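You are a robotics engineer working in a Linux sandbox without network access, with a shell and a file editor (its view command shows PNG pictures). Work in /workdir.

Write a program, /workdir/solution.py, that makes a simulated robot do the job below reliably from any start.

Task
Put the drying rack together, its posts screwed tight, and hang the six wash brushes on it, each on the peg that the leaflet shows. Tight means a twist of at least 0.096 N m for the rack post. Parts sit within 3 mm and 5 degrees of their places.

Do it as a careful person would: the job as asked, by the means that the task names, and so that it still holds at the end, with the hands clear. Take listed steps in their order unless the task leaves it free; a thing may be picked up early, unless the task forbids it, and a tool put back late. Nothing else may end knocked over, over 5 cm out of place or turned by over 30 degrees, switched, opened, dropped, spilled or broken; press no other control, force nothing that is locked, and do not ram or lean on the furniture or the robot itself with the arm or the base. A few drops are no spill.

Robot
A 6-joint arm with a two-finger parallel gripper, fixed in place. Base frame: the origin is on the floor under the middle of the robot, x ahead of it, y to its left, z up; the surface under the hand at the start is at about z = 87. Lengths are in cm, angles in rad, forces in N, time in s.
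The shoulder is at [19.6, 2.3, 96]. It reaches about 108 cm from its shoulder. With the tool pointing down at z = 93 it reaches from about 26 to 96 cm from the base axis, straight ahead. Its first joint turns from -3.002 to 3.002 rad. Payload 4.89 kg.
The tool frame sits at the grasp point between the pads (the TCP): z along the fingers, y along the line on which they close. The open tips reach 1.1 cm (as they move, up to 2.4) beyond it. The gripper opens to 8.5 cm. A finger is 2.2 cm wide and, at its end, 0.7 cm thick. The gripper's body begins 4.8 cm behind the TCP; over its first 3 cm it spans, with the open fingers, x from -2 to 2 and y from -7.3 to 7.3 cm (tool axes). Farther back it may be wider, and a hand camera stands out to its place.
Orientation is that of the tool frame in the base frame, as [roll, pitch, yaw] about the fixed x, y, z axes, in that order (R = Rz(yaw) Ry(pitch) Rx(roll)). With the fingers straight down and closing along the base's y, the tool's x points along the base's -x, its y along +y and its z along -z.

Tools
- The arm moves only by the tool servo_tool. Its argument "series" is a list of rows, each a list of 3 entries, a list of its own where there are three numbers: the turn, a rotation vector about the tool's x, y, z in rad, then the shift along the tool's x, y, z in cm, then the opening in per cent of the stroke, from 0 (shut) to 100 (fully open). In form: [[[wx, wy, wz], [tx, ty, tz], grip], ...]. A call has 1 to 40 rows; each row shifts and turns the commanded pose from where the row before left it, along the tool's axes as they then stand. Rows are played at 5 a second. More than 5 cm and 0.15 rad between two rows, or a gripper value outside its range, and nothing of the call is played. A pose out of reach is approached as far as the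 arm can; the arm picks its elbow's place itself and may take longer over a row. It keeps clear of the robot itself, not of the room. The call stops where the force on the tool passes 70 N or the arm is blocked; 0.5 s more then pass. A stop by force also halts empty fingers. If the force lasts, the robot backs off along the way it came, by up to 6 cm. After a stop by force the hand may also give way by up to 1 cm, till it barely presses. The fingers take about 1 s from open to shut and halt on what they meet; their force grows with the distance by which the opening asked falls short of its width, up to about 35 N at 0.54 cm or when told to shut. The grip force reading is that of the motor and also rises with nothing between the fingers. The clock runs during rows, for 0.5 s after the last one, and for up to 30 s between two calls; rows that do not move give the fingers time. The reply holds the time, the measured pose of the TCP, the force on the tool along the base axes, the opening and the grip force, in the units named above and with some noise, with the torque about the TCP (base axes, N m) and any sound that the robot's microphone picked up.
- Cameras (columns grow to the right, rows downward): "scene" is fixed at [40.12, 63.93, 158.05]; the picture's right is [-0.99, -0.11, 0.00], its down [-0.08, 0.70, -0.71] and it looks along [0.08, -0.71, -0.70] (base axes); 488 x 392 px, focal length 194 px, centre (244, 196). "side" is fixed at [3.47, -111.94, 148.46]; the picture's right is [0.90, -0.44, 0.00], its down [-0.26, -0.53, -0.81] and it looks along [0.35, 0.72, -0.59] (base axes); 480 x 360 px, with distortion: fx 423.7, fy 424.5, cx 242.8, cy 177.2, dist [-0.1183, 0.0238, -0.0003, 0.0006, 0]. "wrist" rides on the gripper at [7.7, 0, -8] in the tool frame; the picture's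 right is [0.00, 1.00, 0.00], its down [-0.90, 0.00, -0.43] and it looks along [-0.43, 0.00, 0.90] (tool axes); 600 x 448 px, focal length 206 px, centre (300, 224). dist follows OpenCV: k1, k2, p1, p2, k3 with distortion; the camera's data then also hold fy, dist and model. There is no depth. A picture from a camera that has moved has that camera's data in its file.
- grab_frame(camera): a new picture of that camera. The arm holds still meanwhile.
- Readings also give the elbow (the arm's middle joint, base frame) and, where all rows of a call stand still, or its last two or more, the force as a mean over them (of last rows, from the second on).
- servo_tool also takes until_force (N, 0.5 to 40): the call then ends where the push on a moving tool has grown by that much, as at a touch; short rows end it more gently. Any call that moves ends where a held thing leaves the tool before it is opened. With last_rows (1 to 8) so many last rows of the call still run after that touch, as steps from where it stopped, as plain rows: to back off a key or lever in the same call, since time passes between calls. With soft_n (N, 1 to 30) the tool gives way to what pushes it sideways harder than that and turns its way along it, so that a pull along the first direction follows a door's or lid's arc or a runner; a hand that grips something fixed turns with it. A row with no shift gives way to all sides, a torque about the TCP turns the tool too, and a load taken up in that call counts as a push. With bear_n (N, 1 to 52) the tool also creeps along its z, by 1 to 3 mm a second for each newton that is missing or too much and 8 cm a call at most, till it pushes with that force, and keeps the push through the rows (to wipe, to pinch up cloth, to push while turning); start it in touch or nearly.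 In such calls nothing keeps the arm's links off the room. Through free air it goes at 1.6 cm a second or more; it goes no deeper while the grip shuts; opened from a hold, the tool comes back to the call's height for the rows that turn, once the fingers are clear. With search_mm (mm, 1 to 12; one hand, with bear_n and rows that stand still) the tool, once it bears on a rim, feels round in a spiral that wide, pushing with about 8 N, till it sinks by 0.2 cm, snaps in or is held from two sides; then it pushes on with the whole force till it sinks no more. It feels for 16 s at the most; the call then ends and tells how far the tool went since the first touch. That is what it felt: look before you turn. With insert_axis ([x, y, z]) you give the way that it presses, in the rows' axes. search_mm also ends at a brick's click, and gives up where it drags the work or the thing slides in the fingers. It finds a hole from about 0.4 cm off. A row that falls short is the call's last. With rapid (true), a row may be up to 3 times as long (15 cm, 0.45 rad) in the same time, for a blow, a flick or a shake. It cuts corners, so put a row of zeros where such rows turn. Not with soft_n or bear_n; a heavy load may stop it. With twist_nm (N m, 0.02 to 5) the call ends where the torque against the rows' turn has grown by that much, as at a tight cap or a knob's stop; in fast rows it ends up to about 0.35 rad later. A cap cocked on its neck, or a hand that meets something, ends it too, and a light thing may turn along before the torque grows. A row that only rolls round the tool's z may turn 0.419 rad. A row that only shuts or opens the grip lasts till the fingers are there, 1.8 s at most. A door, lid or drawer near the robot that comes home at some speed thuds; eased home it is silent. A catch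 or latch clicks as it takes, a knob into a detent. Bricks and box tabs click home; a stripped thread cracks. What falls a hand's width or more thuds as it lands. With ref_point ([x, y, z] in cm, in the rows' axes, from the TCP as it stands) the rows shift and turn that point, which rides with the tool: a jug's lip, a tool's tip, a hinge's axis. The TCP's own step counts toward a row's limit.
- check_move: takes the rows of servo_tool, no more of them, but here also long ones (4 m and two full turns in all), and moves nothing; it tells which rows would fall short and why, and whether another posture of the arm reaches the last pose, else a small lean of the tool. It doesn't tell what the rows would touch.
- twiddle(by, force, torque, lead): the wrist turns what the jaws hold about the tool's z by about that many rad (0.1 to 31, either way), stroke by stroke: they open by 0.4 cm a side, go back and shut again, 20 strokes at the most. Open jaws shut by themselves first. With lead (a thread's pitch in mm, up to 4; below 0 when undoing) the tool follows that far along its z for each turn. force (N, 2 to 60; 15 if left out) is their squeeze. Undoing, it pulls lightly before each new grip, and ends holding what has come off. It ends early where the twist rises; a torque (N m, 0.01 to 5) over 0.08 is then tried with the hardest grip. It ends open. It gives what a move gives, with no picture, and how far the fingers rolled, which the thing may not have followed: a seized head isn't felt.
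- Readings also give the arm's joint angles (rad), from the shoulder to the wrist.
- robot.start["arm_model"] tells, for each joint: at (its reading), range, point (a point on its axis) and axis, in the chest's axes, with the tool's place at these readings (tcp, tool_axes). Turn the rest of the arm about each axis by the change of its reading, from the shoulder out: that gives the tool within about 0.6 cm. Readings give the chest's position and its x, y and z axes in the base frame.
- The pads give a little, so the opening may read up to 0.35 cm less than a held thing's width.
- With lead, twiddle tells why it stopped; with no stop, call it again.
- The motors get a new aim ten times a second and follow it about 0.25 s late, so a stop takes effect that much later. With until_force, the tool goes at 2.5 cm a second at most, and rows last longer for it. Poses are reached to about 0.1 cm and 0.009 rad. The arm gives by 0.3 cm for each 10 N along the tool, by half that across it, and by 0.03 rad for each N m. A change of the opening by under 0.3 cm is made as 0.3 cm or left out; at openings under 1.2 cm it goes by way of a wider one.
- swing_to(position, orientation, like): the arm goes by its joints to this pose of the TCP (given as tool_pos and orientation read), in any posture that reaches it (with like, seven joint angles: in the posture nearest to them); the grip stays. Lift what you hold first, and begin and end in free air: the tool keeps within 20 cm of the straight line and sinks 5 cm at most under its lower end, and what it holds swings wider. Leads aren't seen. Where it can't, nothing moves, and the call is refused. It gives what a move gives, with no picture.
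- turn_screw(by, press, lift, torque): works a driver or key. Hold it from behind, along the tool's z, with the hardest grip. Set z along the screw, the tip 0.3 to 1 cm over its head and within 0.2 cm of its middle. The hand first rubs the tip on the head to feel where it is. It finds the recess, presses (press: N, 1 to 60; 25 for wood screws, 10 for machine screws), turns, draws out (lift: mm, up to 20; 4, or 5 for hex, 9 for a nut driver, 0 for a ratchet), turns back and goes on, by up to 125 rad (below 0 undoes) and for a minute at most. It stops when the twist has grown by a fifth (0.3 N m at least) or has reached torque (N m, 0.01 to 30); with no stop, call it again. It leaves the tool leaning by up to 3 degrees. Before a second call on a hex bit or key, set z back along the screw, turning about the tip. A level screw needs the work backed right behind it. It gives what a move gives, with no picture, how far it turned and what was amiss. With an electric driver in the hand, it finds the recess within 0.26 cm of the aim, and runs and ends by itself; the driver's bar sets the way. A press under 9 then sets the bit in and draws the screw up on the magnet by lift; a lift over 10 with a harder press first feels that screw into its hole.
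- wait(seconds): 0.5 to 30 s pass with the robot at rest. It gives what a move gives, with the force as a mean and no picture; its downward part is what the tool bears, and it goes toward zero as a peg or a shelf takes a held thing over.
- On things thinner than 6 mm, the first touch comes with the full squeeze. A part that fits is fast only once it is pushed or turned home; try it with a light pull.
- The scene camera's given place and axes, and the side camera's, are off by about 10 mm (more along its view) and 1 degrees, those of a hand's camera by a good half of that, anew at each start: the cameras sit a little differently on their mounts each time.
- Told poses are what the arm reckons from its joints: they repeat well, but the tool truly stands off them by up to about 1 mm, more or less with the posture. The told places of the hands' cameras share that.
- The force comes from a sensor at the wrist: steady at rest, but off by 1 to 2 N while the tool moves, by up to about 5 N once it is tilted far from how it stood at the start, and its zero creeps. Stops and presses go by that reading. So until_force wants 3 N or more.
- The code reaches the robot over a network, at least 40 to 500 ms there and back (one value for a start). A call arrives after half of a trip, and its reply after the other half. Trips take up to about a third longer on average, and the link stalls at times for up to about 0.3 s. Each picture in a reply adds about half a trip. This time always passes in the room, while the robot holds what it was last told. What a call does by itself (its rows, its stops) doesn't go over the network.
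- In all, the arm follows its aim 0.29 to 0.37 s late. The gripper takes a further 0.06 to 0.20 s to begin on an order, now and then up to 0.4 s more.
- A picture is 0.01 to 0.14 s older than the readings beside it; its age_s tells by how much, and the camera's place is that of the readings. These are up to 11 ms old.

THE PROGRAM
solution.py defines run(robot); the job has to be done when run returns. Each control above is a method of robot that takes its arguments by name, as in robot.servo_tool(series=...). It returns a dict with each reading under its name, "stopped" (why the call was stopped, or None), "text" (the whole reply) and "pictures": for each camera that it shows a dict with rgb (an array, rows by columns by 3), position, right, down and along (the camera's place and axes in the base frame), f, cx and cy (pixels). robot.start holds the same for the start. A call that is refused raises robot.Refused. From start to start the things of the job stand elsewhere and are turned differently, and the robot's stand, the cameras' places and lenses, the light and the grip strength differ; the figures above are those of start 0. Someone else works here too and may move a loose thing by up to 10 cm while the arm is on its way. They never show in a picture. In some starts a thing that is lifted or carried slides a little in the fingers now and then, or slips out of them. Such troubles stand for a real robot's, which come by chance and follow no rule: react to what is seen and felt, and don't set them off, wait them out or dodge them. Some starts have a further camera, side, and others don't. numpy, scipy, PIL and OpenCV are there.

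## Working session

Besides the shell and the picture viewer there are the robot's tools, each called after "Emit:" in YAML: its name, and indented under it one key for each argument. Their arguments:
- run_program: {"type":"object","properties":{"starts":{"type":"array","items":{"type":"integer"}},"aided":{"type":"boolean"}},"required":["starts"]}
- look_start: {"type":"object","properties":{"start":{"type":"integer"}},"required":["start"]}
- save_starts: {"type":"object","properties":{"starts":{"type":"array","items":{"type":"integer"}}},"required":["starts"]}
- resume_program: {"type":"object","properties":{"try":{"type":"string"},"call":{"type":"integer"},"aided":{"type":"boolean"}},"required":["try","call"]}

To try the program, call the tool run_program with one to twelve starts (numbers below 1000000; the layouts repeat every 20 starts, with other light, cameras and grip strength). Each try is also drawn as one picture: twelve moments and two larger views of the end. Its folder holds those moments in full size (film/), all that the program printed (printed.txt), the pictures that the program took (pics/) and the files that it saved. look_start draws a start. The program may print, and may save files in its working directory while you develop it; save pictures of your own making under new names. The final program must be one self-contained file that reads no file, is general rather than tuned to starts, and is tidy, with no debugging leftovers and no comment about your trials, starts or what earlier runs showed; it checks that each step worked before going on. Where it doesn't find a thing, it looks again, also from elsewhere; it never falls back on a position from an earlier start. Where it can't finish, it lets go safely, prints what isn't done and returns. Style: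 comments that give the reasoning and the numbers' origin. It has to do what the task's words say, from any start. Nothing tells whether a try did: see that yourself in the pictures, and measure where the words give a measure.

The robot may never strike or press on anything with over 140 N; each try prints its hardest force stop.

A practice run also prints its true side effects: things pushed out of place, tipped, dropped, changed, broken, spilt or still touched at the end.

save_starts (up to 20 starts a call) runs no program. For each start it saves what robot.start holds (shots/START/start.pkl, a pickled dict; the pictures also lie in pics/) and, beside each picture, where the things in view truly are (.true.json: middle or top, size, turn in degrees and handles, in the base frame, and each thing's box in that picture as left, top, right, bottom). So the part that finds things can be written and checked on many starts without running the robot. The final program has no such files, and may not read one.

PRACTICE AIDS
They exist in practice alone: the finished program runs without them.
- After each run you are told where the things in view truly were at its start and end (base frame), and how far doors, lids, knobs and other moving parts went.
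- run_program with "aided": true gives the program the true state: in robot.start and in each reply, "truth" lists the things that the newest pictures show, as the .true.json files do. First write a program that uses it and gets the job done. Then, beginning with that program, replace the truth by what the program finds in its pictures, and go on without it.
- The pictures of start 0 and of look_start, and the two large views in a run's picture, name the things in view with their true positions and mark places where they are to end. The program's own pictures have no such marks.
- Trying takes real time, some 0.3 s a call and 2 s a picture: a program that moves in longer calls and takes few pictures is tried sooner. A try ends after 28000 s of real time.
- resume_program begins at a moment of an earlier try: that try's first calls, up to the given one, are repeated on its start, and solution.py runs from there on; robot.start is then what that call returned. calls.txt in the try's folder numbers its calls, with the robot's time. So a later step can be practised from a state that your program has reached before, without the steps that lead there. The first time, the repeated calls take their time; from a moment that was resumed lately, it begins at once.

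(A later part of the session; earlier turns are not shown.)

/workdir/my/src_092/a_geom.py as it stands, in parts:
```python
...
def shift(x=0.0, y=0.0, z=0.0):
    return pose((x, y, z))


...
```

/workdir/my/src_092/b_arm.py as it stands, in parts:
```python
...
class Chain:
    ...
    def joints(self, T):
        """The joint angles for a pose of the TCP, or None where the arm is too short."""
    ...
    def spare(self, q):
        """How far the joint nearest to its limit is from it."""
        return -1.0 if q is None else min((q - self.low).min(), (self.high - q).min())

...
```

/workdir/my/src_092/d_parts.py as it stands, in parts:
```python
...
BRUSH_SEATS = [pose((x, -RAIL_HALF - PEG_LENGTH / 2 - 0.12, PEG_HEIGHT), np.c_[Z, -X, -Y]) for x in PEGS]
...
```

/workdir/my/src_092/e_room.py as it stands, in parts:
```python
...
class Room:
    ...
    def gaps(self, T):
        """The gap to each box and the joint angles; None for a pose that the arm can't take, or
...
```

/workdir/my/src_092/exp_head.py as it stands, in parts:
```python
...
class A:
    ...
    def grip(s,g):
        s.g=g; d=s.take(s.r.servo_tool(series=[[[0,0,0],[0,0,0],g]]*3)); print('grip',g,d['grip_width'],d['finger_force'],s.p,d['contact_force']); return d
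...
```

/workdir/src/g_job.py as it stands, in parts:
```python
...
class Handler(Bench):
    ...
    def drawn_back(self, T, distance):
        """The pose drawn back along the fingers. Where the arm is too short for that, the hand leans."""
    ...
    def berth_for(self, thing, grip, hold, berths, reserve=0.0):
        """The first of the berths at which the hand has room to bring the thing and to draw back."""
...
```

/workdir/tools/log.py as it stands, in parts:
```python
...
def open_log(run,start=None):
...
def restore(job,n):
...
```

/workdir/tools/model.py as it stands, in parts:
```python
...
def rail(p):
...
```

```bash
cd /workdir && sed -n 1,421p src/f_bench.py
```

```text
# ---------------------------------------------------------------------------------------------
# The bench: what is known to be where, how to get about, and how to look for things.
# ---------------------------------------------------------------------------------------------
# A doubt of a pose is four numbers: sideways and up in cm, tilt and turn in rad. One view tells
# little about depth, so a thing whose height is known is fitted in its plane only.
IN_PLANE = (0.4, 0.0, 0.0, 0.04)
TABLE = 87.0  # the height that the task gives; a touch finds it exactly
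BARE = box(range(-40, 20), range(-24, 4), (0,))  # in the desk's axes: where the parts are laid out, mostly bare wood


def raised(T, height):
    return shift(z=height) @ T


class Thing:
    def __init__(self, part):
        self.part = part
        self.T = None  # where it was last seen
        self.lost = True  # it isn't known to be there now
        self.seat = None  # its pose in the base's axes, once it is seen in its place
        self.tight = False  # of a post: the twist was felt
        self.tried = []  # the grips that have been tried on it
        self.missed = []  # the places on it where the fingers have failed since it was last held

    @property
    def middle(self):
        return apply(self.T, self.part.middle)


class Bench:
    def __init__(self, robot):
        self.robot, self.arm = robot, Arm(robot)
        self.lens = None
        self.base, self.rail, self.holder = Thing(BASE), Thing(RAIL), Thing(HOLDER)
        self.dishes, self.posts = [Thing(DISH), Thing(DISH)], [Thing(POST), Thing(POST)]
        self.brushes = [Thing(part) for part in BRUSHES]
        self.things = [self.base, *self.posts, self.holder, *self.dishes, self.rail, *self.brushes]
        self.flat = [*self.dishes, self.rail, *self.brushes]  # these are long in x, and can land on edge
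        self.held = self.grip = self.hold = None  # the thing in the hand, and the tool in its axes
        self.rest_bars = {}
        self.forget_desk()

    def forget_desk(self):
        """Until the desk is found, the whole table counts as filled to the leaflet's height, 26.5 cm."""
        self.desk, self.bare, self.base.lost = shift(z=TABLE), None, True
        self.fixtures = [block((-200, -200, -50), (200, 200, 27.5), self.desk)]

    @property
    def table(self):
        return self.desk[2, 3]

    def on_table(self, T):
        return level(*T[:2, 3], self.table, heading(T))

    def inward(self, place):
        """The heading from a place to the arm's foot: the camera's easiest side."""
        return bearing(self.arm.chain.foot[:2] - place[:2])

    def outward(self, place, angle):
        """The turn that leans the fingers at a place away from the foot, and so brings the wrist nearer."""
        return spin(apply(spin(Z, self.inward(place)), Y), angle)

    def from_front(self, place):
        """The side, counted from the inward one, that is the desk's front."""
        return wrap(heading(self.desk) - np.pi / 2 - self.inward(place))

    # Getting about.

    def blocks(self, *without):
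        return [one for thing in self.things if thing.T is not None and thing not in without
                for one in thing.part.blocks(thing.T)]

    def room(self, *without, width=None, loaded=True):
        """The room without some things; leaving out the base leaves out what sits on it."""
        if self.base in without:
            without += tuple(thing for thing in self.things if thing.seat is not None)
        load = frame_points(self.held.part.blocks(inv(self.hold))) if self.held and loaded else None
        blocks = self.fixtures + sum(self.rest_bars.values(), []) + self.blocks(self.held, *without)
        return Room(self.arm, blocks, load, width)

    def way_to(self, goal):
        foot = self.arm.chain.foot
        middle = bearing(goal[:3, 3] + self.arm.aim[:3, 3] - 2 * foot)
        # Stations: before the base and its left end, at an easy reach, and before either end of the way.
        stations = [*apply(self.desk, [(0, -12, 0), (-12, -8, 0)])[:, :2],
                    foot[:2] + 50 * np.array([np.cos(middle), np.sin(middle)]),
                    *(T[:2, 3] - 12 * self.desk[:2, 1] for T in (self.arm.aim, goal))]
        return self.room().path(self.arm.aim, goal, self.table + np.array([6, 8, 11, 15, 20, 25, 31]), stations)

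    def travel(self, goal, **pace):
        way = self.way_to(goal)
        if way is None:
            raise Trouble("no clear way leads to %s" % np.round(goal[:3, 3]))
        self.arm.go(*way, **pace)

    # Looking.

    def snap(self):
        picture = self.robot.grab_frame(camera="wrist")["pictures"]["wrist"]
        if self.lens is None:
            self.lens = Lens(inv(self.arm.T) @ told_camera(picture))
        # The picture's axes are given more finely than the tool's angles.
        hand = pose(self.arm.T[:3, 3], (told_camera(picture) @ inv(self.lens.told))[:3, :3])
        if self.held:
            self.held.T = hand @ inv(self.hold)
        view = View(picture, hand, self.arm.width, self.lens)
        return view if self.bare is None else view.balanced(self.bare, self.blocks())

    def view_from(self, goal):
        """A view from this pose, or from as near to it as an empty hand gets. None if no way leads there."""
        way = self.way_to(goal)
        if way is None:
            return None
        try:
            self.arm.go(*way)
        except Trouble:
            if self.held:
                raise
        return self.snap()

    def look(self, target, distance, sides, tilt=0.0, most=1):
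        """Views of a place from the first `most` of these sides that the arm can get to. The
        sides count from the inward one; where the arm is too short, the hand leans outward."""
        views, inward = [], self.inward(target)
        for side in sides:
            room = self.room()
            turns = (self.outward(target, away) @ hand_turn(inward + side, tilt) for away in (0.0, 0.2, 0.4, 0.6))
            poses = (gaze(self.lens.mount, target, turn, distance) for turn in turns)
            taken = (self.view_from(T) for T in poses if room.gap(T, raised(T, -2)) > 2.0)
            views += itertools.islice(filter(None, taken), 1)
            if len(views) == most:
                break
        return views

    def measure(self, thing, T, views, doubt, pivot=None):
        """Fit a thing near T. The doubt holds about its middle, or, as six numbers, in the axes
        of a given pivot. The posts and the rail, once seated, count as part of the base."""
        part = thing.part
        if pivot is None:
            pivot, doubt = pose(part.middle, T[:3, :3].T), np.array(doubt)[[0, 0, 1, 2, 2, 3]]
        places = {other: other.T for other in self.things if not other.lost or other is self.base}
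        places.update({other: T @ other.seat for other in self.things if thing is self.base and other.seat is not None})
        places[thing] = T
        joined = [other for other in (*self.posts, self.rail) if thing is self.base and other.seat is not None]
        pairs = []
        for piece in [thing] + joined:
            edges = Edges(moved(inv(T @ pivot) @ places[piece], piece.part.edges.table))
            for view in views:
                if self.held not in (None, thing):  # what the hand holds goes along from view to view
                    places[self.held] = view.hand @ inv(self.hold)
                screens = sum((other.part.blocks(place) for other, place in places.items() if other is not piece), [])
                pairs.append((edges, view.behind(screens)))
        found = fit(pairs, T @ pivot, doubt)
        found.T = found.T @ inv(pivot)
        paint = apply(found.T, part.paint)
        agree = [one for _, view in pairs[:len(views)]
                 for one in part.likeness(tone(view.colours(paint)) - view.wood)[view.shows(paint)]]
        found.likeness = np.sum(agree) / max(len(agree), 4)
        return found

    def follow(self, thing, views, guesses, pivot=None):
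        """Fit a thing from pairs of a pose and a doubt, the likeliest first. A later one counts only if it
        fits clearly better: the fits of a thing that stood still differ by up to 0.07, or a few points."""
        best = None
        for T, doubt in guesses:
            found = self.measure(thing, T, views, doubt, pivot)
            if best is None or (found.score > best.score + 0.08 and found.hits > best.hits + 6):
                best = found
        return best

    def settle(self, thing, T):
        """Note where a thing is. What sits on the base goes with it, and a brush that lies at
        the rest's height tells where the rest's bars are."""
        thing.T, thing.lost = T, False
        for other in self.things:
            if thing is self.base and other.seat is not None:
                other.T = T @ other.seat
        if thing in self.brushes and lean(T) < 0.03 and abs(T[2, 3] - self.table - ON_REST) < 0.15:
            self.rest_bars.setdefault(thing, [block(low, high, T) for low, high in REST_BARS])

    def plausible(self, thing, T):
        """On the desk, not one of the leaflet's drawings, and not in the place of its twin."""
        middle = apply(T, thing.part.middle)
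        x, y, _ = apply(inv(self.desk), middle)
        if thing.part is POST:  # it can lean on the leaflet
            y = apply(inv(self.desk) @ T, POST.paint)[:, 1].min()
        twins = [other for other in self.things if other.part is thing.part and other is not thing and not other.lost]
        return (-55 < x < 35 and -35 < y < (5.5 if abs(x) < 18 else 28)
                and all(norm((twin.middle - middle)[:2]) > 1.7 for twin in twins))

    def spot(self, thing, views, centre, half, rests, doubt=IN_PLANE):
        """The fits that a search of these views leads to, best first. A rest of None is upright."""
        fits = []
        for rest in rests:
            if rest is None:
                places = search_standing(0.99, self.table + 4, self.table + 16, views, centre, half)
                guesses = [shift(x, y, self.table + HOLDER_TOP) for x, y in places]
            else:
                guesses = search_lying(thing.part, raised(rest, self.table), views, centre, half)
            guesses = [T for T in guesses if self.plausible(thing, T)][:6]
            fits += [self.measure(thing, T, views, doubt) for T in guesses]
        return sorted((found for found in fits if self.plausible(thing, found.T)), key=lambda found: -found.merit)

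    # Finding the desk, and the camera's true place.

    def sight_base(self, view, centre, half):
        """The base as one view shows it, while the camera's place is still in doubt."""
        guesses = search_lying(BASE, shift(z=self.table), [view], centre, half)[:4]
        fits = []
        for T in guesses + [self.base.T] * (not self.base.lost):
            T = self.measure(self.base, T, [view], (1.2, 2.0, 0.015, 0.03)).T
            # Glare burns the red out of the table, but not out of the dark base: so leave such pixels out.
            views = [view.balanced(apply(self.desk_at(T), BARE), BASE.blocks(T), 240)]
            fits.append(self.measure(self.base, T, views, (0.1, 0.1, 0.1, 0.01, 0.01, 0.01), np.eye(4)))
        return max([found for found in fits if found.count > 200], key=lambda found: found.merit, default=Fit(None))

    def sweep(self, direction):
        """A view outward from 50 cm off the foot, high over whatever stands on the table."""
        place = self.arm.chain.foot * (1, 1, 0) + (50 * np.cos(direction), 50 * np.sin(direction), self.table + 31)
        return self.view_from(pose(place) @ hand_turn(direction + np.pi, -0.35))

    def find_desk(self):
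        foot = self.arm.chain.foot
        swing = PAST_MAST - self.arm.reply["joint angles"][0]
        if swing > 0:  # with its elbow caught behind the mast, the arm can't rise
            self.arm.go(pose(foot) @ spin(Z, swing) @ pose(-foot) @ self.arm.T)
        first = bearing(self.arm.T[:3, 3] - foot)
        self.base.lost = True
        for swing in (0.0, 0.5, -0.5, 1.0, -1.0, 1.5, -1.5, 2.0, -2.0):
            view = self.sweep(first + swing)
            if view is None:
                continue
            eye, along = view.camera[:3, 3], view.camera[:3, 2]
            found = self.sight_base(view, eye + along * (self.table - eye[2]) / along[2], 45)
            if found.merit > 0.45:
                view = self.sweep(bearing(found.T[:3, 3] - foot)) or view
                found = self.sight_base(view, found.T[:3, 3], 20)
            if found.merit > 0.55:
                break
        else:
            raise Trouble("the rack's base is nowhere to be seen")
        self.set_desk(self.on_table(found.T))
        self.calibrate_camera()

    def desk_at(self, T):
        """The desk's axes are those of the base as first found, at T, with y away from the robot."""
        return T if apply(inv(T), self.arm.chain.foot)[1] < 0 else T @ spin(Z, np.pi)

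    def set_desk(self, T):
        """Box in the table, the wall and the leaflet, which leans back at 53 degrees from just behind
        the base. Until the survey, all to the left of the base counts as high as a post."""
        self.settle(self.base, T)
        self.desk = desk = self.desk_at(T)
        self.bare = apply(desk, BARE)
        self.fixtures = [block((-200, -32, -50), (200, 40, 0), desk), block((-200, 28, 0), (200, 60, 100), desk),
                         block((-27, 0, -20), (27, 36, 0), desk @ shift(y=6) @ spin(X, np.radians(53))),
                         block((-55, -14, 0), (-16, 30, 20.5), desk)]

    def calibrate_camera(self):
        """Sight the base from several sides, tilts and distances; from afar first, as the
        camera's error may put the base 3 cm from where it seems to be."""
        base, views = self.base, []
        for distance, tilt, sides, most in ((32, 0.0, (0, 1.6, -1.6, 0.9, -0.9), 3), (28, 0.45, (0.3, -0.8, 1.2), 1),
                                            (18, 0.0, (-1.2, 1.2, 0, 2.0, -2.0), 2), (18, 0.45, (0.8, -0.5, 0), 1),
                                            (20, -0.25, (0, 0.8, -0.8), 1)):
            new = self.look(base.middle - 3 * self.desk[:3, 1], distance, sides, tilt, most)
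            sightings = [(view, self.sight_base(view, base.middle, 16)) for view in new]
            sightings = self.sight_again(views, 0.4) + [pair for pair in sightings if pair[1].merit > 0.55]
            views = [view for view, _ in sightings]
            if len(sightings) >= 2:
                last = sightings[-1][1].T
                self.settle(base, calibrate(self.lens, level(*last[:2, 3], base.T[2, 3], heading(last)), sightings)[0])
                self.desk = raised(self.desk, base.T[2, 3] - self.table)
        self.lens.doubt_px = 4
        sightings = self.sight_again(views, 0.2)
        T, agreeing = calibrate(self.lens, base.T, sightings) if len(sightings) >= 5 else (None, 0)
        if agreeing < 5:
            self.lens = Lens(self.lens.told)
            self.sweep(bearing(self.arm.T[:3, 3] - self.arm.chain.foot))  # back up over everything, to begin anew
            self.forget_desk()
            raise Trouble("only %d views of the base agree" % agreeing)
        self.set_desk(T)
        # The views leave the height in doubt by 0.2 cm, and with it the camera's own; a touch doesn't.
        self.set_desk(calibrate(self.lens, raised(T, self.touch_base()), sightings, 0.01)[0])

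    def sight_again(self, views, doubt):
        fits = [fit([(BASE.edges, view)], self.base.T, np.repeat([doubt, doubt / 40], 3)) for view in views]
        return [(view, found) for view, found in zip(views, fits) if found.merit > 0.55]

    def touch_base(self):
        """How much higher than it looks a light touch finds the base's top, between the studs."""
        tips = tip_reach(self.arm.fingers(1.4))
        place = apply(self.base.T, (0, STUDS[0][1], BASE_TOP + tips))
        room, poses = self.room(), (pose(place) @ hand_turn(self.inward(place) + side) for side in ROUND)
        at = next((T for T in poses if room.gap(raised(T, 1.5), raised(T, 4)) > 1.0), None)
        if at is None:
            return 0.0
        self.travel(raised(at, 1.5))
        touched = self.arm.feel(raised(at, -0.8), 4.0, stride=0.15)
        higher = self.arm.T[2, 3] - at[2, 3]
        self.arm.go(raised(at, 4))
        if not touched or higher > 0.7:
            raise Trouble("the base's top is not felt where it is seen")
        return higher

    # Finding the things.

    def overview(self, side=0.0):
        """Views of the desk's middle and of its left, from 40 cm and from the front."""
        views = []
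        for place, swing in (((-2, -10, 0), 0.0), ((-26, -8, 0), 0.0), ((-18, -6, 0), -1.0)):
            target = apply(self.desk, place)
            front = self.from_front(target) + swing + side
            views += self.look(target, 40, (front, front + 0.5, front - 0.5, 0.0))
        return views

    def review(self, views, centre, half):
        """Check the loose things that these views show, and search them for those that are missing."""
        loose = [thing for thing in self.things if thing.seat is None and thing not in (self.base, self.held)]
        for thing in loose:
            if not thing.lost:
                found = self.measure(thing, thing.T, views, IN_PLANE)
                thing.lost = found.count > 100 and not found.good
        for thing in loose:
            if thing.lost:
                rest = None if thing in self.posts else shift(z=ON_REST) if thing in self.brushes else np.eye(4)
                fits = self.spot(thing, views, centre, half, [rest])
                if fits and fits[0].merit > 0.52:
                    self.settle(thing, fits[0].T)

    def survey(self):
        self.review(self.overview(), apply(self.desk, (-12, -8, 0)), 36)
        for post in self.posts:
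            if post.lost:
                self.find(post)
        # Behind the posts, 6 cm or more from them, stands a jar that is 18 cm high.
        behind = max(apply(inv(self.desk), post.middle)[1] for post in self.posts) + 5.0
        self.fixtures[-1] = block((-55, behind, 0), (-22, 30, 18.2), self.desk)
        for twins in (self.dishes, self.posts):
            twins.sort(key=lambda thing: np.inf if thing.lost else thing.middle @ self.desk[:3, 0])

    def find(self, thing):
        """Look for a thing that may not be where it was: first round there, then all over the desk."""
        part, last = thing.part, thing.T
        rests = [raised(rest, z) for rest in part.rests for z in (0.0, 1.3)] + [None] * (part is POST)
        for attempt in range(4):
            round_there = attempt % 2 == 0 and last is not None
            if round_there:
                centre, half = np.r_[thing.middle[:2], self.table], 22
                views = self.look(centre, 34, np.array([0.8, -0.8, 0, 0.4, -0.4]) + 0.3 * attempt, -0.1, 2)
            else:
                centre, half = apply(self.desk, (-10, -5, 0)), 42
                views = self.overview(0.35 * (attempt - 1))
            if not views:
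                continue
            fits = []
            if last is not None:
                fits = [self.follow(thing, views, [(last, (far, far, 0.1 * far, 0.1 * far)) for far in (0.5, 1.2)])]
            if all(found.merit < 0.58 for found in fits):
                fits += self.spot(thing, views, centre, half, rests, (0.6, 0.8, 0.1, 0.05))
            if all(found.merit < 0.58 for found in fits) and part is POST and round_there:
                leaning = [T for T in search_leaning(views, centre, 14) if self.plausible(thing, T)]
                fits += [self.end_for_end(thing, T, views) for T in leaning[:3]]
            guesses = [found.T for found in sorted(fits, key=lambda found: -found.merit) if found.merit > 0.2]
            for _ in range(2):
                if not guesses:
                    break
                thing.T = guesses[0]
                near = [norm(apply(T, part.middle) - thing.middle) < 6 for T in guesses]
                tilt = -0.25 if thing.middle[2] < self.table + 5 else -0.5
                close = self.look(thing.middle, 22, (0.8, -0.8, 0, 1.6, -1.6), tilt, 2) or views
                found = self.tumbled(thing, list(itertools.compress(guesses, near))[:3], views, close)
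                if found.merit > 0.5:
                    self.settle(thing, self.levelled(thing, found, close).T)
                    return self.review(views, centre, half)
                guesses = [T for T, tried in zip(guesses, near) if not tried]
            thing.T = last
        raise Missing("the %s is nowhere to be seen" % part.name)

    def tumbled(self, thing, guesses, views, close):
        """Fit a thing that may have fallen on or against something: as guessed, and unless that
        fits well, also rolled and pitched."""
        best, middle = Fit(None), pose(thing.part.middle)
        for pitch, roll in itertools.product((0, 0.3, -0.3), (0, 0.5, -0.5, 1.0, -1.0)):
            for T in guesses:
                start = T @ middle @ spin(Y, pitch) @ spin(X, roll) @ inv(middle)
                found = self.measure(thing, start, views + close, (0.5, 0.8, 0.2, 0.05))
                found = self.measure(thing, found.T, close, (0.2, 0.2, 0.05, 0.02))
                if found.merit > best.merit + 0.03:
                    best = found
            if best.merit > 0.62 or thing not in self.flat:
                break
        if thing.part is POST and best.T is not None and lean(best.T) > 0.15:
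            best = self.measure(thing, self.end_for_end(thing, best.T, views + close).T, close, (0.2, 0.2, 0.05, 0.02))
        return best

    def end_for_end(self, post, T, views):
        """A fallen post's flanks fit anywhere along it, and either way round: its pin and its foot decide."""
        def merit(found):
            ends = rate([(POST_ENDS, view) for view in views], found.T)
            return found.score + ends.hits / max(ends.count, 1)

        starts = (post_pose(apply(T, POST.middle), way * T[:3, 2]) @ shift(z=along - POST.middle[2])
                  for way in (1, -1) for along in np.arange(-3.6, 3.7, 0.4))
        return max((self.measure(post, start, views, (0.2, 0.2, 0.05, 0.02)) for start in starts), key=merit)

    def levelled(self, thing, found, views):
        """The same fit with the thing lying flat or standing upright, unless that fits worse."""
        if thing is self.base and found.T[2, 3] < self.table + 0.35:  # on a dish it would be 0.65 higher
            return Fit(self.on_table(found.T))
        middle = pose(apply(found.T, thing.part.middle))
        for rest in [np.eye(4), *thing.part.rests]:
            up = found.T[:3, :3] @ rest[2, :3]
            if up[2] > 0.97:
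                T = middle @ spin(unit(np.cross(up, Z)), np.arccos(min(up[2], 1))) @ inv(middle) @ found.T
                flat = self.measure(thing, T, views, (0.15, 0.15, 0.0, 0.02))
                if flat.merit > found.merit - 0.03:
                    return flat
        return found
```

```bash
cd /workdir/tools && cat > t170.py <<'E'
from log import *
np.set_printoptions(precision=3, suppress=True, linewidth=200)
job=open_log('094')
restore(job,63)
b=job.brushes[5]; rail=job.rail
seat=BRUSH_SEATS[5]
offs=[(0, -3.6, 0), (0, -2.5, 0),(0,0,0)]
berth=[rail.T@shift(*o)@seat for o in offs]
def info(grip,hold):
    room=job.room(b,width=grip.opening,loaded=False)
    hands=[T@hold for T in berth]; hands.append(job.drawn_back(hands[-1],grip.clear))
    out=[]
    for T in hands:
        q=job.arm.chain.joints(T)
        if q is None: out.append(None); continue
        room.reserve=-10
        g=room.gaps(T)[0]
        out.append((round(job.arm.chain.spare(q)-.03,2),round(q[2]-.28,2),round(abs(np.sin(q[4]))-.15,2),'tab',round(g[0],2),'gap',round(g[1:].min(),2),int(np.argmin(g[1:]))+1,len(g)))
    return out
for i,g in enumerate(b.part.grips):
    print(i,g.place,[job.berth_for(b,g,g.T,[berth],r) for r in (0.1,0.02,0)])
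    for o in info(g,g.T): print('     ',o)
E
python3 t170.py 2>&1 | sed 's/np.float64//g' | head -150
```

```text
0 [-4.5   0.   -0.88] [None, None, None]
      ((0.31), (1.74), (0.48), 'tab', (8.96), 'gap', (-0.58), 32, 34)
      ((0.3), (1.71), (0.49), 'tab', (8.93), 'gap', (-0.14), 32, 34)
      ((0.27), (1.64), (0.52), 'tab', (8.89), 'gap', (0.47), 30, 34)
      ((0.33), (1.76), (0.46), 'tab', (10.73), 'gap', (-1.17), 32, 34)
1 [-4.5   0.   -0.88] [None, None, None]
      ((0.44), (1.72), (0.55), 'tab', (13.71), 'gap', (-0.23), 32, 34)
      ((0.43), (1.7), (0.56), 'tab', (13.66), 'gap', (0.2), 32, 34)
      ((0.39), (1.63), (0.58), 'tab', (13.57), 'gap', (0.47), 30, 34)
      ((0.46), (1.72), (0.54), 'tab', (16.15), 'gap', (-0.6), 32, 34)
2 [-4.5   0.   -0.88] [None, None, None]
      ((0.14), (1.71), (0.43), 'tab', (4.18), 'gap', (-0.59), 32, 34)
      ((0.13), (1.68), (0.44), 'tab', (4.19), 'gap', (-0.02), 32, 34)
      ((0.11), (1.61), (0.47), 'tab', (4.2), 'gap', (0.42), 30, 34)
      ((0.15), (1.74), (0.41), 'tab', (5.19), 'gap', (-1.28), 32, 34)
3 [-4.5   0.   -0.88] [0, 0, 0]
      ((0.53), (1.67), (0.62), 'tab', (14.1), 'gap', (0.53), 32, 34)
      ((0.51), (1.64), (0.63), 'tab', (14.12), 'gap', (0.95), 32, 34)
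      ((0.48), (1.58), (0.64), 'tab', (14.19), 'gap', (0.41), 30, 34)
      ((0.53), (1.65), (0.62), 'tab', (17.11), 'gap', (0.13), 32, 34)
4 [-4.5  0.  -0.2] [None, None, None]
      ((0.32), (1.76), (0.47), 'tab', (8.99), 'gap', (-0.81), 32, 34)
      ((0.31), (1.73), (0.48), 'tab', (8.95), 'gap', (-0.43), 32, 34)
      ((0.28), (1.66), (0.51), 'tab', (8.9), 'gap', (0.73), 32, 34)
      ((0.34), (1.78), (0.46), 'tab', (10.8), 'gap', (-1.51), 32, 34)
5 [-4.5  0.  -0.2] [None, None, None]
      ((0.45), (1.74), (0.54), 'tab', (13.74), 'gap', (-0.43), 32, 34)
      ((0.44), (1.71), (0.55), 'tab', (13.69), 'gap', (-0.08), 32, 34)
      ((0.4), (1.65), (0.57), 'tab', (13.59), 'gap', (0.84), 30, 34)
      ((0.47), (1.74), (0.53), 'tab', (16.2), 'gap', (-0.97), 32, 34)
6 [-4.5  0.  -0.2] [None, None, None]
      ((0.14), (1.72), (0.42), 'tab', (4.18), 'gap', (-0.93), 32, 34)
      ((0.13), (1.7), (0.43), 'tab', (4.18), 'gap', (-0.37), 32, 34)
      ((0.11), (1.63), (0.46), 'tab', (4.2), 'gap', (0.8), 30, 34)
      ((0.16), (1.76), (0.4), 'tab', (5.25), 'gap', (-1.55), 32, 34)
7 [-4.5  0.  -0.2] [None, None, None]
      ((0.54), (1.69), (0.61), 'tab', (14.08), 'gap', (0.16), 32, 34)
      ((0.52), (1.66), (0.62), 'tab', (14.11), 'gap', (0.78), 32, 34)
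      ((0.49), (1.6), (0.64), 'tab', (14.17), 'gap', (0.82), 30, 34)
      ((0.55), (1.67), (0.61), 'tab', (17.09), 'gap', (-0.1), 32, 34)
8 [-3.    0.   -0.88] [None, None, None]
      ((0.31), (1.73), (0.48), 'tab', (10.47), 'gap', (-0.51), 32, 34)
      ((0.3), (1.7), (0.49), 'tab', (10.44), 'gap', (-0.15), 32, 34)
      ((0.27), (1.64), (0.52), 'tab', (10.39), 'gap', (0.51), 30, 34)
      ((0.33), (1.75), (0.46), 'tab', (12.24), 'gap', (-1.25), 32, 34)
9 [-3.    0.   -0.88] [None, None, None]
      ((0.44), (1.71), (0.55), 'tab', (15.21), 'gap', (-0.13), 32, 34)
      ((0.43), (1.69), (0.55), 'tab', (15.16), 'gap', (0.17), 32, 34)
      ((0.39), (1.62), (0.58), 'tab', (15.07), 'gap', (0.51), 30, 34)
      ((0.46), (1.71), (0.54), 'tab', (17.65), 'gap', (-0.73), 32, 34)
10 [-3.    0.   -0.88] [None, None, None]
      ((0.14), (1.71), (0.43), 'tab', (5.68), 'gap', (-0.75), 32, 34)
      ((0.13), (1.68), (0.44), 'tab', (5.69), 'gap', (-0.28), 32, 34)
      ((0.11), (1.61), (0.47), 'tab', (5.7), 'gap', (0.45), 30, 34)
      ((0.15), (1.74), (0.41), 'tab', (6.69), 'gap', (-1.3), 32, 34)
11 [-3.    0.   -0.88] [0, 0, 0]
      ((0.53), (1.66), (0.62), 'tab', (15.6), 'gap', (0.38), 32, 34)
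      ((0.51), (1.63), (0.63), 'tab', (15.62), 'gap', (0.99), 32, 34)
      ((0.48), (1.57), (0.64), 'tab', (15.68), 'gap', (0.32), 20, 34)
      ((0.54), (1.63), (0.62), 'tab', (18.61), 'gap', (0.13), 32, 34)
12 [-3.   0.  -0.2] [None, None, None]
      ((0.32), (1.75), (0.47), 'tab', (10.49), 'gap', (-0.91), 32, 34)
      ((0.31), (1.72), (0.48), 'tab', (10.45), 'gap', (-0.34), 32, 34)
      ((0.28), (1.66), (0.51), 'tab', (10.4), 'gap', (0.54), 32, 34)
      ((0.34), (1.77), (0.46), 'tab', (12.3), 'gap', (-1.48), 32, 34)
13 [-3.   0.  -0.2] [None, None, None]
      ((0.45), (1.73), (0.54), 'tab', (15.24), 'gap', (-0.4), 32, 34)
      ((0.44), (1.7), (0.55), 'tab', (15.19), 'gap', (-0.04), 32, 34)
      ((0.4), (1.64), (0.57), 'tab', (15.09), 'gap', (0.88), 30, 34)
      ((0.47), (1.73), (0.53), 'tab', (17.7), 'gap', (-1.03), 32, 34)
14 [-3.   0.  -0.2] [None, None, None]
      ((0.14), (1.72), (0.42), 'tab', (5.68), 'gap', (-1.02), 32, 34)
      ((0.13), (1.7), (0.43), 'tab', (5.68), 'gap', (-0.57), 32, 34)
      ((0.11), (1.63), (0.46), 'tab', (5.7), 'gap', (0.57), 32, 34)
      ((0.16), (1.76), (0.4), 'tab', (6.74), 'gap', (-1.68), 32, 34)
15 [-3.   0.  -0.2] [None, None, None]
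      ((0.54), (1.67), (0.61), 'tab', (15.58), 'gap', (0.05), 32, 34)
      ((0.52), (1.65), (0.62), 'tab', (15.61), 'gap', (0.6), 32, 34)
      ((0.49), (1.58), (0.64), 'tab', (15.67), 'gap', (0.86), 30, 34)
      ((0.55), (1.65), (0.61), 'tab', (18.59), 'gap', (-0.03), 32, 34)
16 [-4.5  0.  -0.2] [None, None, None]
      ((-0.08), (1.62), (0.4), 'tab', (-1.58), 'gap', (2.18), 32, 34)
      ((-0.08), (1.59), (0.41), 'tab', (-1.56), 'gap', (2.14), 30, 34)
      ((-0.08), (1.53), (0.45), 'tab', (-1.5), 'gap', (0.7), 30, 34)
      ((-0.08), (1.65), (0.37), 'tab', (-1.62), 'gap', (1.48), 32, 34)
17 [-4.5  0.  -0.2] [None, None, None]
      ((0.37), (1.62), (0.4), 'tab', (-1.58), 'gap', (2.18), 32, 34)
      ((0.39), (1.59), (0.41), 'tab', (-1.56), 'gap', (2.14), 30, 34)
      ((0.43), (1.53), (0.45), 'tab', (-1.5), 'gap', (0.7), 30, 34)
      ((0.35), (1.65), (0.37), 'tab', (-1.62), 'gap', (1.48), 32, 34)
18 [-4.5  0.  -0.2] [None, None, None]
      ((-0.11), (1.38), (0.49), 'tab', (-8.9), 'gap', (3.23), 30, 34)
      ((-0.08), (1.35), (0.5), 'tab', (-8.94), 'gap', (2.22), 30, 34)
      ((-0.02), (1.29), (0.53), 'tab', (-9.01), 'gap', (0.78), 30, 34)
      ((-0.16), (1.39), (0.48), 'tab', (-10.56), 'gap', (4.19), 31, 34)
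19 [-4.5  0.  -0.2] [None, None, None]
      ((-0.11), (1.38), (0.49), 'tab', (-8.9), 'gap', (3.23), 30, 34)
      ((-0.08), (1.35), (0.5), 'tab', (-8.94), 'gap', (2.22), 30, 34)
      ((-0.02), (1.29), (0.53), 'tab', (-9.01), 'gap', (0.78), 30, 34)
      ((-0.16), (1.39), (0.48), 'tab', (-10.56), 'gap', (4.19), 31, 34)
20 [-4.5  0.  -0.2] [None, None, None]
      ((0.32), (1.76), (0.47), 'tab', (8.99), 'gap', (-0.81), 32, 34)
      ((0.31), (1.73), (0.48), 'tab', (8.95), 'gap', (-0.43), 32, 34)
      ((0.28), (1.66), (0.51), 'tab', (8.9), 'gap', (0.73), 32, 34)
      ((0.34), (1.78), (0.46), 'tab', (10.8), 'gap', (-1.51), 32, 34)
21 [-4.5  0.  -0.2] [None, None, None]
      ((0.46), (1.76), (0.47), 'tab', (7.83), 'gap', (-0.81), 32, 34)
      ((0.48), (1.73), (0.48), 'tab', (7.86), 'gap', (-0.43), 32, 34)
      ((0.52), (1.66), (0.51), 'tab', (7.92), 'gap', (0.73), 32, 34)
      ((0.45), (1.78), (0.46), 'tab', (9.52), 'gap', (-1.51), 32, 34)
22 [-2.2  0.  -0.2] [None, None, None]
      ((-0.08), (1.62), (0.4), 'tab', (0.72), 'gap', (0.95), 32, 34)
      ((-0.08), (1.6), (0.41), 'tab', (0.74), 'gap', (1.54), 32, 34)
      ((-0.08), (1.54), (0.45), 'tab', (0.8), 'gap', (0.76), 30, 34)
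      ((-0.08), (1.66), (0.37), 'tab', (0.68), 'gap', (0.19), 32, 34)
23 [-2.2  0.  -0.2] [0, 0, 0]
      ((0.37), (1.62), (0.4), 'tab', (0.72), 'gap', (0.95), 32, 34)
      ((0.39), (1.6), (0.41), 'tab', (0.74), 'gap', (1.54), 32, 34)
      ((0.43), (1.54), (0.45), 'tab', (0.8), 'gap', (0.76), 30, 34)
      ((0.35), (1.66), (0.37), 'tab', (0.68), 'gap', (0.19), 32, 34)
24 [-2.2  0.  -0.2] [None, None, None]
      ((-0.08), (1.4), (0.49), 'tab', (-6.59), 'gap', (3.26), 21, 34)
      ((-0.05), (1.37), (0.5), 'tab', (-6.64), 'gap', (2.28), 30, 34)
      ((0.01), (1.31), (0.53), 'tab', (-6.71), 'gap', (0.84), 30, 34)
      ((-0.13), (1.41), (0.48), 'tab', (-8.26), 'gap', (4.29), 30, 34)
25 [-2.2  0.  -0.2] [None, None, None]
      ((-0.08), (1.4), (0.49), 'tab', (-6.59), 'gap', (3.26), 21, 34)
      ((-0.05), (1.37), (0.5), 'tab', (-6.64), 'gap', (2.28), 30, 34)
      ((0.01), (1.31), (0.53), 'tab', (-6.71), 'gap', (0.84), 30, 34)
      ((-0.13), (1.41), (0.48), 'tab', (-8.26), 'gap', (4.29), 30, 34)
26 [-2.2  0.  -0.2] [None, None, None]
      ((0.32), (1.75), (0.47), 'tab', (11.29), 'gap', (-1.02), 32, 34)
      ((0.31), (1.72), (0.48), 'tab', (11.25), 'gap', (-0.41), 32, 34)
      ((0.28), (1.65), (0.51), 'tab', (11.2), 'gap', (0.49), 32, 34)
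      ((0.34), (1.76), (0.46), 'tab', (13.1), 'gap', (-1.39), 32, 34)
27 [-2.2  0.  -0.2] [None, None, None]
      ((0.46), (1.75), (0.47), 'tab', (10.13), 'gap', (-1.02), 32, 34)
      ((0.48), (1.72), (0.48), 'tab', (10.16), 'gap', (-0.41), 32, 34)
      ((0.51), (1.65), (0.51), 'tab', (10.22), 'gap', (0.49), 32, 34)
      ((0.45), (1.76), (0.46), 'tab', (11.82), 'gap', (-1.39), 32, 34)
```

```bash
cd /workdir && ls runs/093_start577 runs/093_start577/pics | head -20; sed -n 255,300p runs/093_start577/calls.txt | cut -c1-220
```

```text
runs/093_start577:
calls.txt
film
film.png
pics
printed.txt
solution.py

runs/093_start577/pics:
000_scene.json
000_scene.png
000_side.json
000_side.png
000_wrist.json
000_wrist.png
004_wrist.json
004_wrist.png
006_wrist.json
006_wrist.png
009_wrist.json
255 731.5 s grab_frame
256 735.5 s servo_tool
257 735.7 s grab_frame
258 739.8 s servo_tool
259 739.9 s grab_frame
260 741.5 s servo_tool
261 744.1 s servo_tool
262 745.9 s servo_tool
263 747.5 s servo_tool
264 747.7 s grab_frame
265 750.1 s servo_tool
266 753.2 s servo_tool
267 754.6 s servo_tool
268 756.6 s servo_tool
269 758.9 s servo_tool
270 759.0 s grab_frame
271 763.0 s servo_tool
272 763.2 s grab_frame
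273 767.3 s servo_tool
274 767.5 s grab_frame
275 771.5 s servo_tool
276 771.6 s grab_frame
277 775.6 s servo_tool
278 775.7 s grab_frame
279 777.1 s servo_tool
280 779.9 s servo_tool
281 781.9 s servo_tool
282 783.5 s servo_tool
283 783.7 s grab_frame
284 786.0 s servo_tool
285 789.1 s servo_tool
286 790.7 s servo_tool
287 792.7 s servo_tool
288 795.0 s servo_tool
289 795.1 s grab_frame
290 799.1 s servo_tool
291 799.3 s grab_frame
292 803.4 s servo_tool
293 803.5 s grab_frame
294 807.5 s servo_tool
295 807.7 s grab_frame
296 811.6 s servo_tool
297 811.7 s grab_frame
298 813.3 s servo_tool
299 816.1 s servo_tool
300 817.9 s servo_tool
```

```bash
cd /workdir/tools && cat dry.py | head -150; cat drysum.sh; cat layouts.py | head -60; nproc
```

```text
import os; os.environ['OMP_NUM_THREADS']=os.environ['OPENBLAS_NUM_THREADS']='1'
from dev import *
import time,io,contextlib
from layouts import layout
from data import true_poses
L=load('a_geom','b_arm','c_vision','c_search','d_parts','e_room','f_bench','g_job'); globals().update(L)
class Refused(Exception): pass
class Rob:
    Refused=Refused
    def __init__(s,start):
        s.start=start; s.T=pose(start['tool_pos'],Rotation.from_euler('xyz',start['orientation']).as_matrix()); s.w=8.5; s.minw=0; s.rows=0; s.calls=0; s.poses=[]; s.chain=Chain(start); s.bad=[]
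    def rep(s,**k):
        s.calls+=1
        k['joint angles']=s.chain.joints(s.T); return dict(tool_pos=s.T[:3,3].tolist(),orientation=Rotation.from_matrix(s.T[:3,:3]).as_euler('xyz').tolist(),contact_force=[0,0,0],grip_width=s.w,**k)
    def servo_tool(s,series,**k):
        for w,t,g in series:
            assert norm(w)<=.15 and norm(t)<=5,(w,t)
            s.T=s.T@nudge(np.r_[t,w]); s.w=max(g*.085,s.minw); s.rows+=1; s.poses.append((s.T,s.w,s.job.step))
            q=s.chain.joints(s.T)
            if q is None or q[2]<.2 or s.chain.spare(q)<.01: s.bad.append(s.job.step)
        return s.rep()
    def twiddle(s,**k): return s.rep(stopped='torque asked')
class V:
    wood=np.zeros(3)
    def __init__(s,hand,lens): s.camera=hand@lens.mount; s.hand=hand
class Dry(Job):
    step=''
    def snap(s):
        if s.lens is None: s.lens=Lens(inv(s.arm.T)@told_camera(s.robot.start['pictures']['wrist']))
        if s.held: s.held.T=s.arm.T@inv(s.hold)
        s.nviews+=1
        return V(s.arm.T.copy(),s.lens)
    def measure(s,thing,T,views,doubt,pivot=None): return Fit(T,.8 if views else 0,300)
    def spot(s,thing,views,*a):
        Ts=[T for T in s.true.get(thing.part.name.split()[0],[]) if s.plausible(thing,T)]
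        return [Fit(T,.8,300) for T in Ts]
    def find_desk(s):
        T=s.true['base'][0]; s.snap(); f=s.arm.chain.foot; sw=PAST_MAST-s.arm.reply['joint angles'][0]
        if sw>0: s.arm.go(pose(f)@spin(Z,sw)@pose(-f)@s.arm.T)
        assert s.sweep(bearing(T[:3,3]-s.arm.chain.foot))
        s.set_desk(T if T[:3,1]@(T[:3,3]-s.true['rail'][0][:3,3])>0 else T@spin(Z,np.pi)); s.settle(s.base,T); n=s.nviews
        s.calibrate_camera(); s.notes.append('cal%d'%(s.nviews-n))
    def sight_base(s,*a): return Fit(s.base.T,.8,300)
    def sight_again(s,views,d): return [(v,Fit(s.base.T,.8,300)) for v in views]
    def touch_base(s):
        old=s.arm.feel; s.arm.feel=lambda goal,*a,**k: old(raised(goal,.8),*a,**k) or True
        try: return Job.touch_base(s)
        finally: del s.arm.feel
    def take(s,thing,berths,grips=None):
        Job.take(s,thing,berths,grips); k=99 if s.grip.rough else (grips or thing.part.grips).index(s.grip)
        if k: s.notes.append('%s:g%d'%(thing.part.name[:4],k))
    def lower(s,seat,enough):
        s.arm.go(raised(s.arm.aim,-s.offset(s.base,seat)[2]+(.45 if s.held in s.posts else 0)))
    def let_go(s):
        th=s.held; Job.let_go(s)
        if th.T[2,3]<s.table+.5 and th in s.brushes: th.T[2,3]=s.table+BRUSH_HALF
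    def regard_hung(s,brush,seat):
        r=Job.regard_hung(s,brush,seat); s.nh=getattr(s,'nh',0)+1
        if s.nh in (1,7,14): s.rail.T=s.base.T@RAIL_SEAT@spin(X,.05)
        return (.4,0) if s.nh in (4,10,11) else r
    def level_rail(s):
        Job.level_rail(s)
        if lean(s.rail.T)>.01: s.notes.append('NOLEVEL'); print('no level'); s.rail.T,s.rail.seat=s.base.T@RAIL_SEAT,RAIL_SEAT
    def leave_base(s):
        T=s.base.T; Job.leave_base(s); s.notes.append('base->%s %.2f'%((inv(s.desk)@s.base.T)[:2,3].round(1),heading(inv(s.desk)@s.base.T)))
    def look(s,target,*a,**k):
        v=Job.look(s,target,*a,**k)
        if not v and s.step!='find the desk': s.notes.append('NOVIEW '+s.step)
        return v
    def attempt(s,name,*a):
        s.step=name; return Job.attempt(s,name,*a)
L['calibrate']=lambda lens,T,sightings,h=0:(T,len(sightings))
old_fingers=Arm.fingers
def fingers(s,width):
    f=sys._getframe(1); g=f.f_locals.get('grip')
    s.robot.minw=g.width if f.f_code.co_name=='shut_hand' and width==g.shut else 0
    return old_fingers(s,width)
Arm.fingers=fingers
def desk_of(th):
    tp=true_poses(L,th); T=tp['base'][0]
    return T if T[:3,1]@(T[:3,3]-tp['rail'][0][:3,3])>0 else T@spin(Z,np.pi)
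def mixed(n):
    if n<1000: return layout(n)
    rng=np.random.default_rng(n); i,j=rng.integers(20,size=2); j=(9,12,17,17)[n%4] if 2000<=n<3000 else j; th,_=layout(i); tj,start=layout(j)
    M=desk_of(tj)@level(*rng.uniform(-2,2,2),0,rng.uniform(-.08,.08))@inv(desk_of(th)); out=[]
    for t in th:
        t=dict(t); t['centre']=apply(M,t['centre']).tolist(); t['yaw']=t.get('yaw',0)+np.degrees(heading(M)); out.append(t)
    start['ij']=(int(i),int(j))
    return out,start
def make(n):
    th,start=mixed(n); r=Rob(start); job=r.job=Dry(r); job.true=true_poses(L,th); job.notes=[]; job.nviews=0; job.th=th
    return job
def one(n):
    job=make(n); r=job.robot; t=time.process_time(); out=io.StringIO()
    with contextlib.redirect_stdout(out): job.work()
    others=[]
    for x in job.th:
        c,sz=np.array(x['centre']),np.array(x.get('size',[0,0,0]))
        if x['name']=='lid': others.append((x['name'],block((c[0]-4.4,c[1]-4.4,87),(c[0]+4.4,c[1]+4.4,105))))
        if x['name']=='dropper': others.append(('dropper',block(-sz/2,sz/2,level(*c,np.radians(x.get('yaw',0))))))
    worst=[]
    for name,b in others:
        g=[]
        for T,w,step in r.poses:
            room=Room(job.arm,[b],width=w); q=r.chain.joints(T)
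            if q is not None: g.append((room.distances(np.vstack([np.c_[apply(T,room.hand[:,:3]),room.hand[:,3]],r.chain.spheres(T,q)]))[0],step))
        if min(g)[0]<2: worst.append('%s %.1f %s'%(name,*min(g)))
    lines=out.getvalue().strip().split('\n'); from collections import Counter
    return str(r.start.get('ij',''))+'%d rows %d cpu %.0f short %.1f %s bad %s near %s\n   %s'%(n,r.rows,time.process_time()-t,job.shortfall(job.base.T),' '.join(job.notes),set(r.bad) or '',worst or '','; '.join('%s x%d'%(a,b) for a,b in Counter(l for l in lines if 'is built' not in l).items()))
if __name__=='__main__':
    from multiprocessing import Pool
    ns=[int(a) for a in sys.argv[1:]] or range(20)
    with Pool(2) as p:
        for o in p.imap(one,ns): print(o.rstrip()[:900],flush=True)
#!/bin/bash
# only the dry runs with something to report
timeout ${T:-570} python3 /workdir/tools/dry.py "$@" > /workdir/my/dry_b.txt 2>&1
echo "done: $(grep -c rows /workdir/my/dry_b.txt)"
grep -B1 "^   \|Error" /workdir/my/dry_b.txt | grep -v '^--' | sed 's/ bad  near *$//; s/cal8 //; s/ [a-z ]*:g[0-9] / /g; s/ [a-z ]*:g21//g' | cut -c1-260
grep "near \[\|bad {" /workdir/my/dry_b.txt | sed 's/ rows.* bad/ bad/' | cut -c1-150
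import json,glob,pickle,numpy as np
def layout(s):
    th={}
    for f in sorted(glob.glob(f'/workdir/shots/{s}/pics/*.true.json')):
        j=json.load(open(f)); j=j if isinstance(j,list) else j.get('things',j)
        for t in j: th[(t['name'],tuple(t['centre']))]=t
    return list(th.values()),pickle.load(open(f'/workdir/shots/{s}/start.pkl','rb'))
2
```

```bash
cd /workdir && cat tools/dev.py; cat src/a_geom.py; ls shots | head -50 | tr '\n' ' '; ls my | tr '\n' ' '
```

```text
import pickle,cv2,numpy as np,sys,glob
np.set_printoptions(precision=3,suppress=True,linewidth=200)
def load(*names):
    g={}
    exec(compile(''.join(open(f'/workdir/src/{n}.py').read() for n in names),'lib','exec'),g)
    return g
def old_views(L,run,mode='mix'):
    S=[s for s in pickle.load(open(run+'/shots.pkl','rb'))]
    W=[s for s in S if s['pic']['rgb'].shape[1]==600]
    M=[np.linalg.inv(L['pose'](s['p'],s['R']))@L['told_camera'](s['pic']) for s in W]
    st=np.array([L['step_between'](M[0],m) for m in M])
    lens=L['Lens'](M[0]@L['nudge'](np.median(st,0))); lens.mount[:3,3]=[7.7,0,-8]
    V=[]
    for s in S:
        H=L['pose'](s['p'],s['R']); C=L['told_camera'](s['pic'])@np.linalg.inv(lens.mount)
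        if mode=='mix': H[:3,:3]=C[:3,:3]
        if mode=='cam': H=C; H[:3,3]-=[-0.012,0.081,-0.01]
        v=L['View'](s['pic'],H,8.5 if s['gw'] is None else s['gw'],lens) if s['pic']['rgb'].shape[1]==600 else None
        if v: v.tag=s['tag']
        V.append(v)
    return V,lens,st
def draw(L,view,items,k=3,crop=True,pad=15,mask=False,label=None,gamma=1):
    im=cv2.resize(np.clip(255*(view.rgb[:,:,::-1]/255)**gamma,0,255).astype(np.uint8),None,fx=k,fy=k,interpolation=cv2.INTER_CUBIC)
    allp=[]
    for e,T in items:
        t=L['Trace'](e,T,view,3)
        if not t.count: continue
        o,s=t.nearest(0.7); allp.append(t.uv)
        for p,oo,ss in zip(t.uv,o,s):
            good=abs(oo)<0.6 and ss>0.3
            cv2.circle(im,tuple(np.rint(((p+0.5)*k-0.5)*8).astype(int)),6,(0,255,0) if good else (255,0,255),-1,cv2.LINE_AA,3)
    if mask:
        m=cv2.resize(view.free(),None,fx=k,fy=k,interpolation=cv2.INTER_NEAREST)
        im[cv2.morphologyEx(m,cv2.MORPH_GRADIENT,np.ones((2,2),np.uint8))>0]=(255,255,0)
    if crop and allp:
        p=np.vstack(allp); a=np.maximum(p.min(0)-pad,0).astype(int)*k; b=(p.max(0)+pad).astype(int)*k
        im=im[a[1]:b[1],a[0]:b[0]].copy()
    if label: cv2.putText(im,label,(5,18),0,.55,(0,255,255),2)
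    return im
def tile(ims,out,W=1800):
    rows=[[]];w=0
    for i in ims:
        if w+i.shape[1]>W and rows[-1]: rows.append([]);w=0
        rows[-1].append(i[:,:W]);w+=i.shape[1]
    R=[]
    for r in rows:
        H=max(i.shape[0] for i in r); r=np.hstack([cv2.copyMakeBorder(i,0,H-i.shape[0],0,0,0) for i in r]); R.append(r)
    W=max(r.shape[1] for r in R)
    cv2.imwrite(out,np.vstack([cv2.copyMakeBorder(r,0,2,0,W-r.shape[1],0) for r in R]))
"""Build the drying rack and hang its six brushes, by the wrist camera and by touch.

The steps are the leaflet's: the dishes into the base, the posts screwed tight, the rail onto the
posts, and the brushes onto its pegs. Each part is known by its edges and its colour, and is found
by fitting these to pictures; the first pictures, of the base, also tell where the camera truly
sits on the hand. Before a part goes in, one picture shows it in the fingers together with its
seat; another shows afterwards that it is there. A step that fails, as when a part slips or has
been moved, is begun again from what is then seen.
"""
import copy
import itertools

import cv2
import numpy as np
from scipy.linalg import eigh
from scipy.ndimage import gaussian_filter1d, gaussian_gradient_magnitude, maximum_filter, maximum_filter1d
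from scipy.optimize import least_squares
from scipy.spatial.transform import Rotation

# ---------------------------------------------------------------------------------------------
# Poses: 4 x 4 matrices, cm and rad.
# ---------------------------------------------------------------------------------------------
X, Y, Z = np.eye(3)
inv = np.linalg.inv
norm = np.linalg.norm


def pose(place=(0, 0, 0), turn=None):
    T = np.eye(4)
    T[:3, 3] = place
    if turn is not None:
        T[:3, :3] = turn
    return T


def shift(x=0.0, y=0.0, z=0.0):
    return pose((x, y, z))


def spin(axis, angle):
    return pose(turn=Rotation.from_rotvec(np.multiply(axis, angle)).as_matrix())


def nudge(step):
    """The small move given as three shifts and a rotation vector."""
    return pose(step[:3], Rotation.from_rotvec(step[3:]).as_matrix())


def step_between(A, B):
    """The step, in A's axes, for which A @ nudge(step) is B."""
    D = inv(A) @ B
    return np.r_[D[:3, 3], Rotation.from_matrix(D[:3, :3]).as_rotvec()]


def apply(T, points):
    return np.asarray(points, float) @ T[:3, :3].T + T[:3, 3]


def unit(v):
    return v / np.maximum(norm(v, axis=-1, keepdims=True), 1e-9)


def wrap(angle):
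    return (angle + np.pi) % (2 * np.pi) - np.pi


def heading(T):
    return np.arctan2(T[1, 0], T[0, 0])


def level(x, y, z, yaw):
    return shift(x, y, z) @ spin(Z, yaw)


def bearing(v):
    return np.arctan2(v[1], v[0])


def apart(A, B):
    return norm(A[:3, 3] - B[:3, 3])


def lean(T):
    """The angle between a pose's z and the vertical."""
    return np.arccos(np.clip(T[2, 2], -1, 1))


def block(low, high, T=np.eye(4)):
    """A box between two corners in T's axes, as its middle's pose and its half sizes."""
    low, high = np.array(low, float), np.array(high, float)
    return T @ pose((low + high) / 2), (high - low) / 2


# Fingers straight down, with the camera on the side of the x axis.
DOWN = spin(X, np.pi)
0 1 10 105 11 12 125 13 14 15 16 17 18 19 2 200 201 202 203 204 205 206 207 208 209 210 211 212 213 214 215 216 217 218 219 220 221 222 223 224 225 226 227 228 229 230 231 232 233 234 b372.png b399.png b441.png b443.png c.png c399.png cal_069_start456.pkl cal_069_start459.pkl cand_083.py d.png drops0.png drops1.png dry_a.txt dry_b.txt dry_c.txt f363.png final_041.py final_049.py final_053.py final_056.py final_061.py final_067.py final_069.py final_081.py final_083.py final_086.py final_092.py leaf.png like.pkl m330.png m331.png m334.png m387.png m483.png m_side_0.png m_side_1.png m_wrist_0.png m_wrist_1.png m_wrist_2.png o.png o2.png p1.png p2.png p3.png p349.png p4.png p441.png p456.png p459.png post_tones.npy posts.pkl r441.png s.png s359.png s363.png s387.png s411.png s441.png s456.png s459.png s_both.png src_017 src_018 src_019 src_024 src_032 src_039 src_041 src_049 src_053 src_056 src_061 src_067 src_069 src_081 src_083 src_086 src_092 t145.txt t146.txt t74.png t82.txt t85.pkl tmp.png tone_308.pkl tone_309.pkl tone_310.pkl tone_311.pkl tone_312.pkl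 tone_313.pkl tone_314.pkl tone_315.pkl tone_316.pkl tone_317.pkl tone_318.pkl tone_319.pkl tone_320.pkl tone_321.pkl tone_322.pkl tone_323.pkl tone_324.pkl tone_325.pkl tone_326.pkl tone_327.pkl tone_328.pkl tone_329.pkl tone_330.pkl tone_331.pkl tone_332.pkl tone_333.pkl tone_334.pkl tone_335.pkl tone_336.pkl tone_337.pkl tone_338.pkl tone_339.pkl tone_340.pkl tone_341.pkl tone_342.pkl tone_343.pkl tone_344.pkl tone_345.pkl tone_346.pkl tone_347.pkl tone_348.pkl tone_349.pkl tone_350.pkl tone_351.pkl tone_352.pkl tone_353.pkl tone_354.pkl tone_355.pkl tone_356.pkl tone_357.pkl tone_358.pkl tone_359.pkl tone_360.pkl tone_361.pkl tone_362.pkl tone_363.pkl tone_364.pkl tone_365.pkl tone_366.pkl tone_367.pkl tone_368.pkl tone_369.pkl tone_370.pkl tone_371.pkl tone_372.pkl tone_373.pkl tone_374.pkl tone_375.pkl tone_376.pkl tone_377.pkl tone_378.pkl tone_379.pkl tone_380.pkl tone_381.pkl tone_382.pkl tone_383.pkl tone_384.pkl tone_385.pkl tone_387.pkl tone_390.pkl tone_391.pkl tone_396.pkl tone_399.pkl tone_403.pkl tone_405.pkl tone_411.pkl tone_416.pkl tone_419.pkl tone_439.pkl tone_440.pkl tone_441.pkl tone_442.pkl tone_443.pkl tone_444.pkl tone_445.pkl tone_446.pkl tone_447.pkl tone_448.pkl tone_449.pkl tone_450.pkl tone_451.pkl tone_452.pkl tone_453.pkl tone_454.pkl tone_455.pkl tone_456.pkl tone_457.pkl tone_458.pkl tone_459.pkl tone_460.pkl tone_461.pkl tone_462.pkl tone_463.pkl tone_464.pkl tone_465.pkl tone_466.pkl tone_467.pkl tone_468.pkl tone_469.pkl tone_470.pkl tone_471.pkl tone_472.pkl tone_473.pkl tone_474.pkl tone_475.pkl tone_476.pkl tone_477.pkl tone_478.pkl tone_479.pkl tone_480.pkl tone_481.pkl tone_482.pkl tone_484.pkl tone_485.pkl tone_486.pkl tone_487.pkl tones.pkl v322.png x.png z.png 
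```

```bash
cd /workdir && cp my/final_092.py solution.py && md5sum solution.py && (cd tools && T=560 ./drysum.sh $(seq 2002 4 2042) $(seq 2003 4 2043))
```

```text
ca9495ae6b69eb7a47230939a11ed62a  solution.py
done: 0
```

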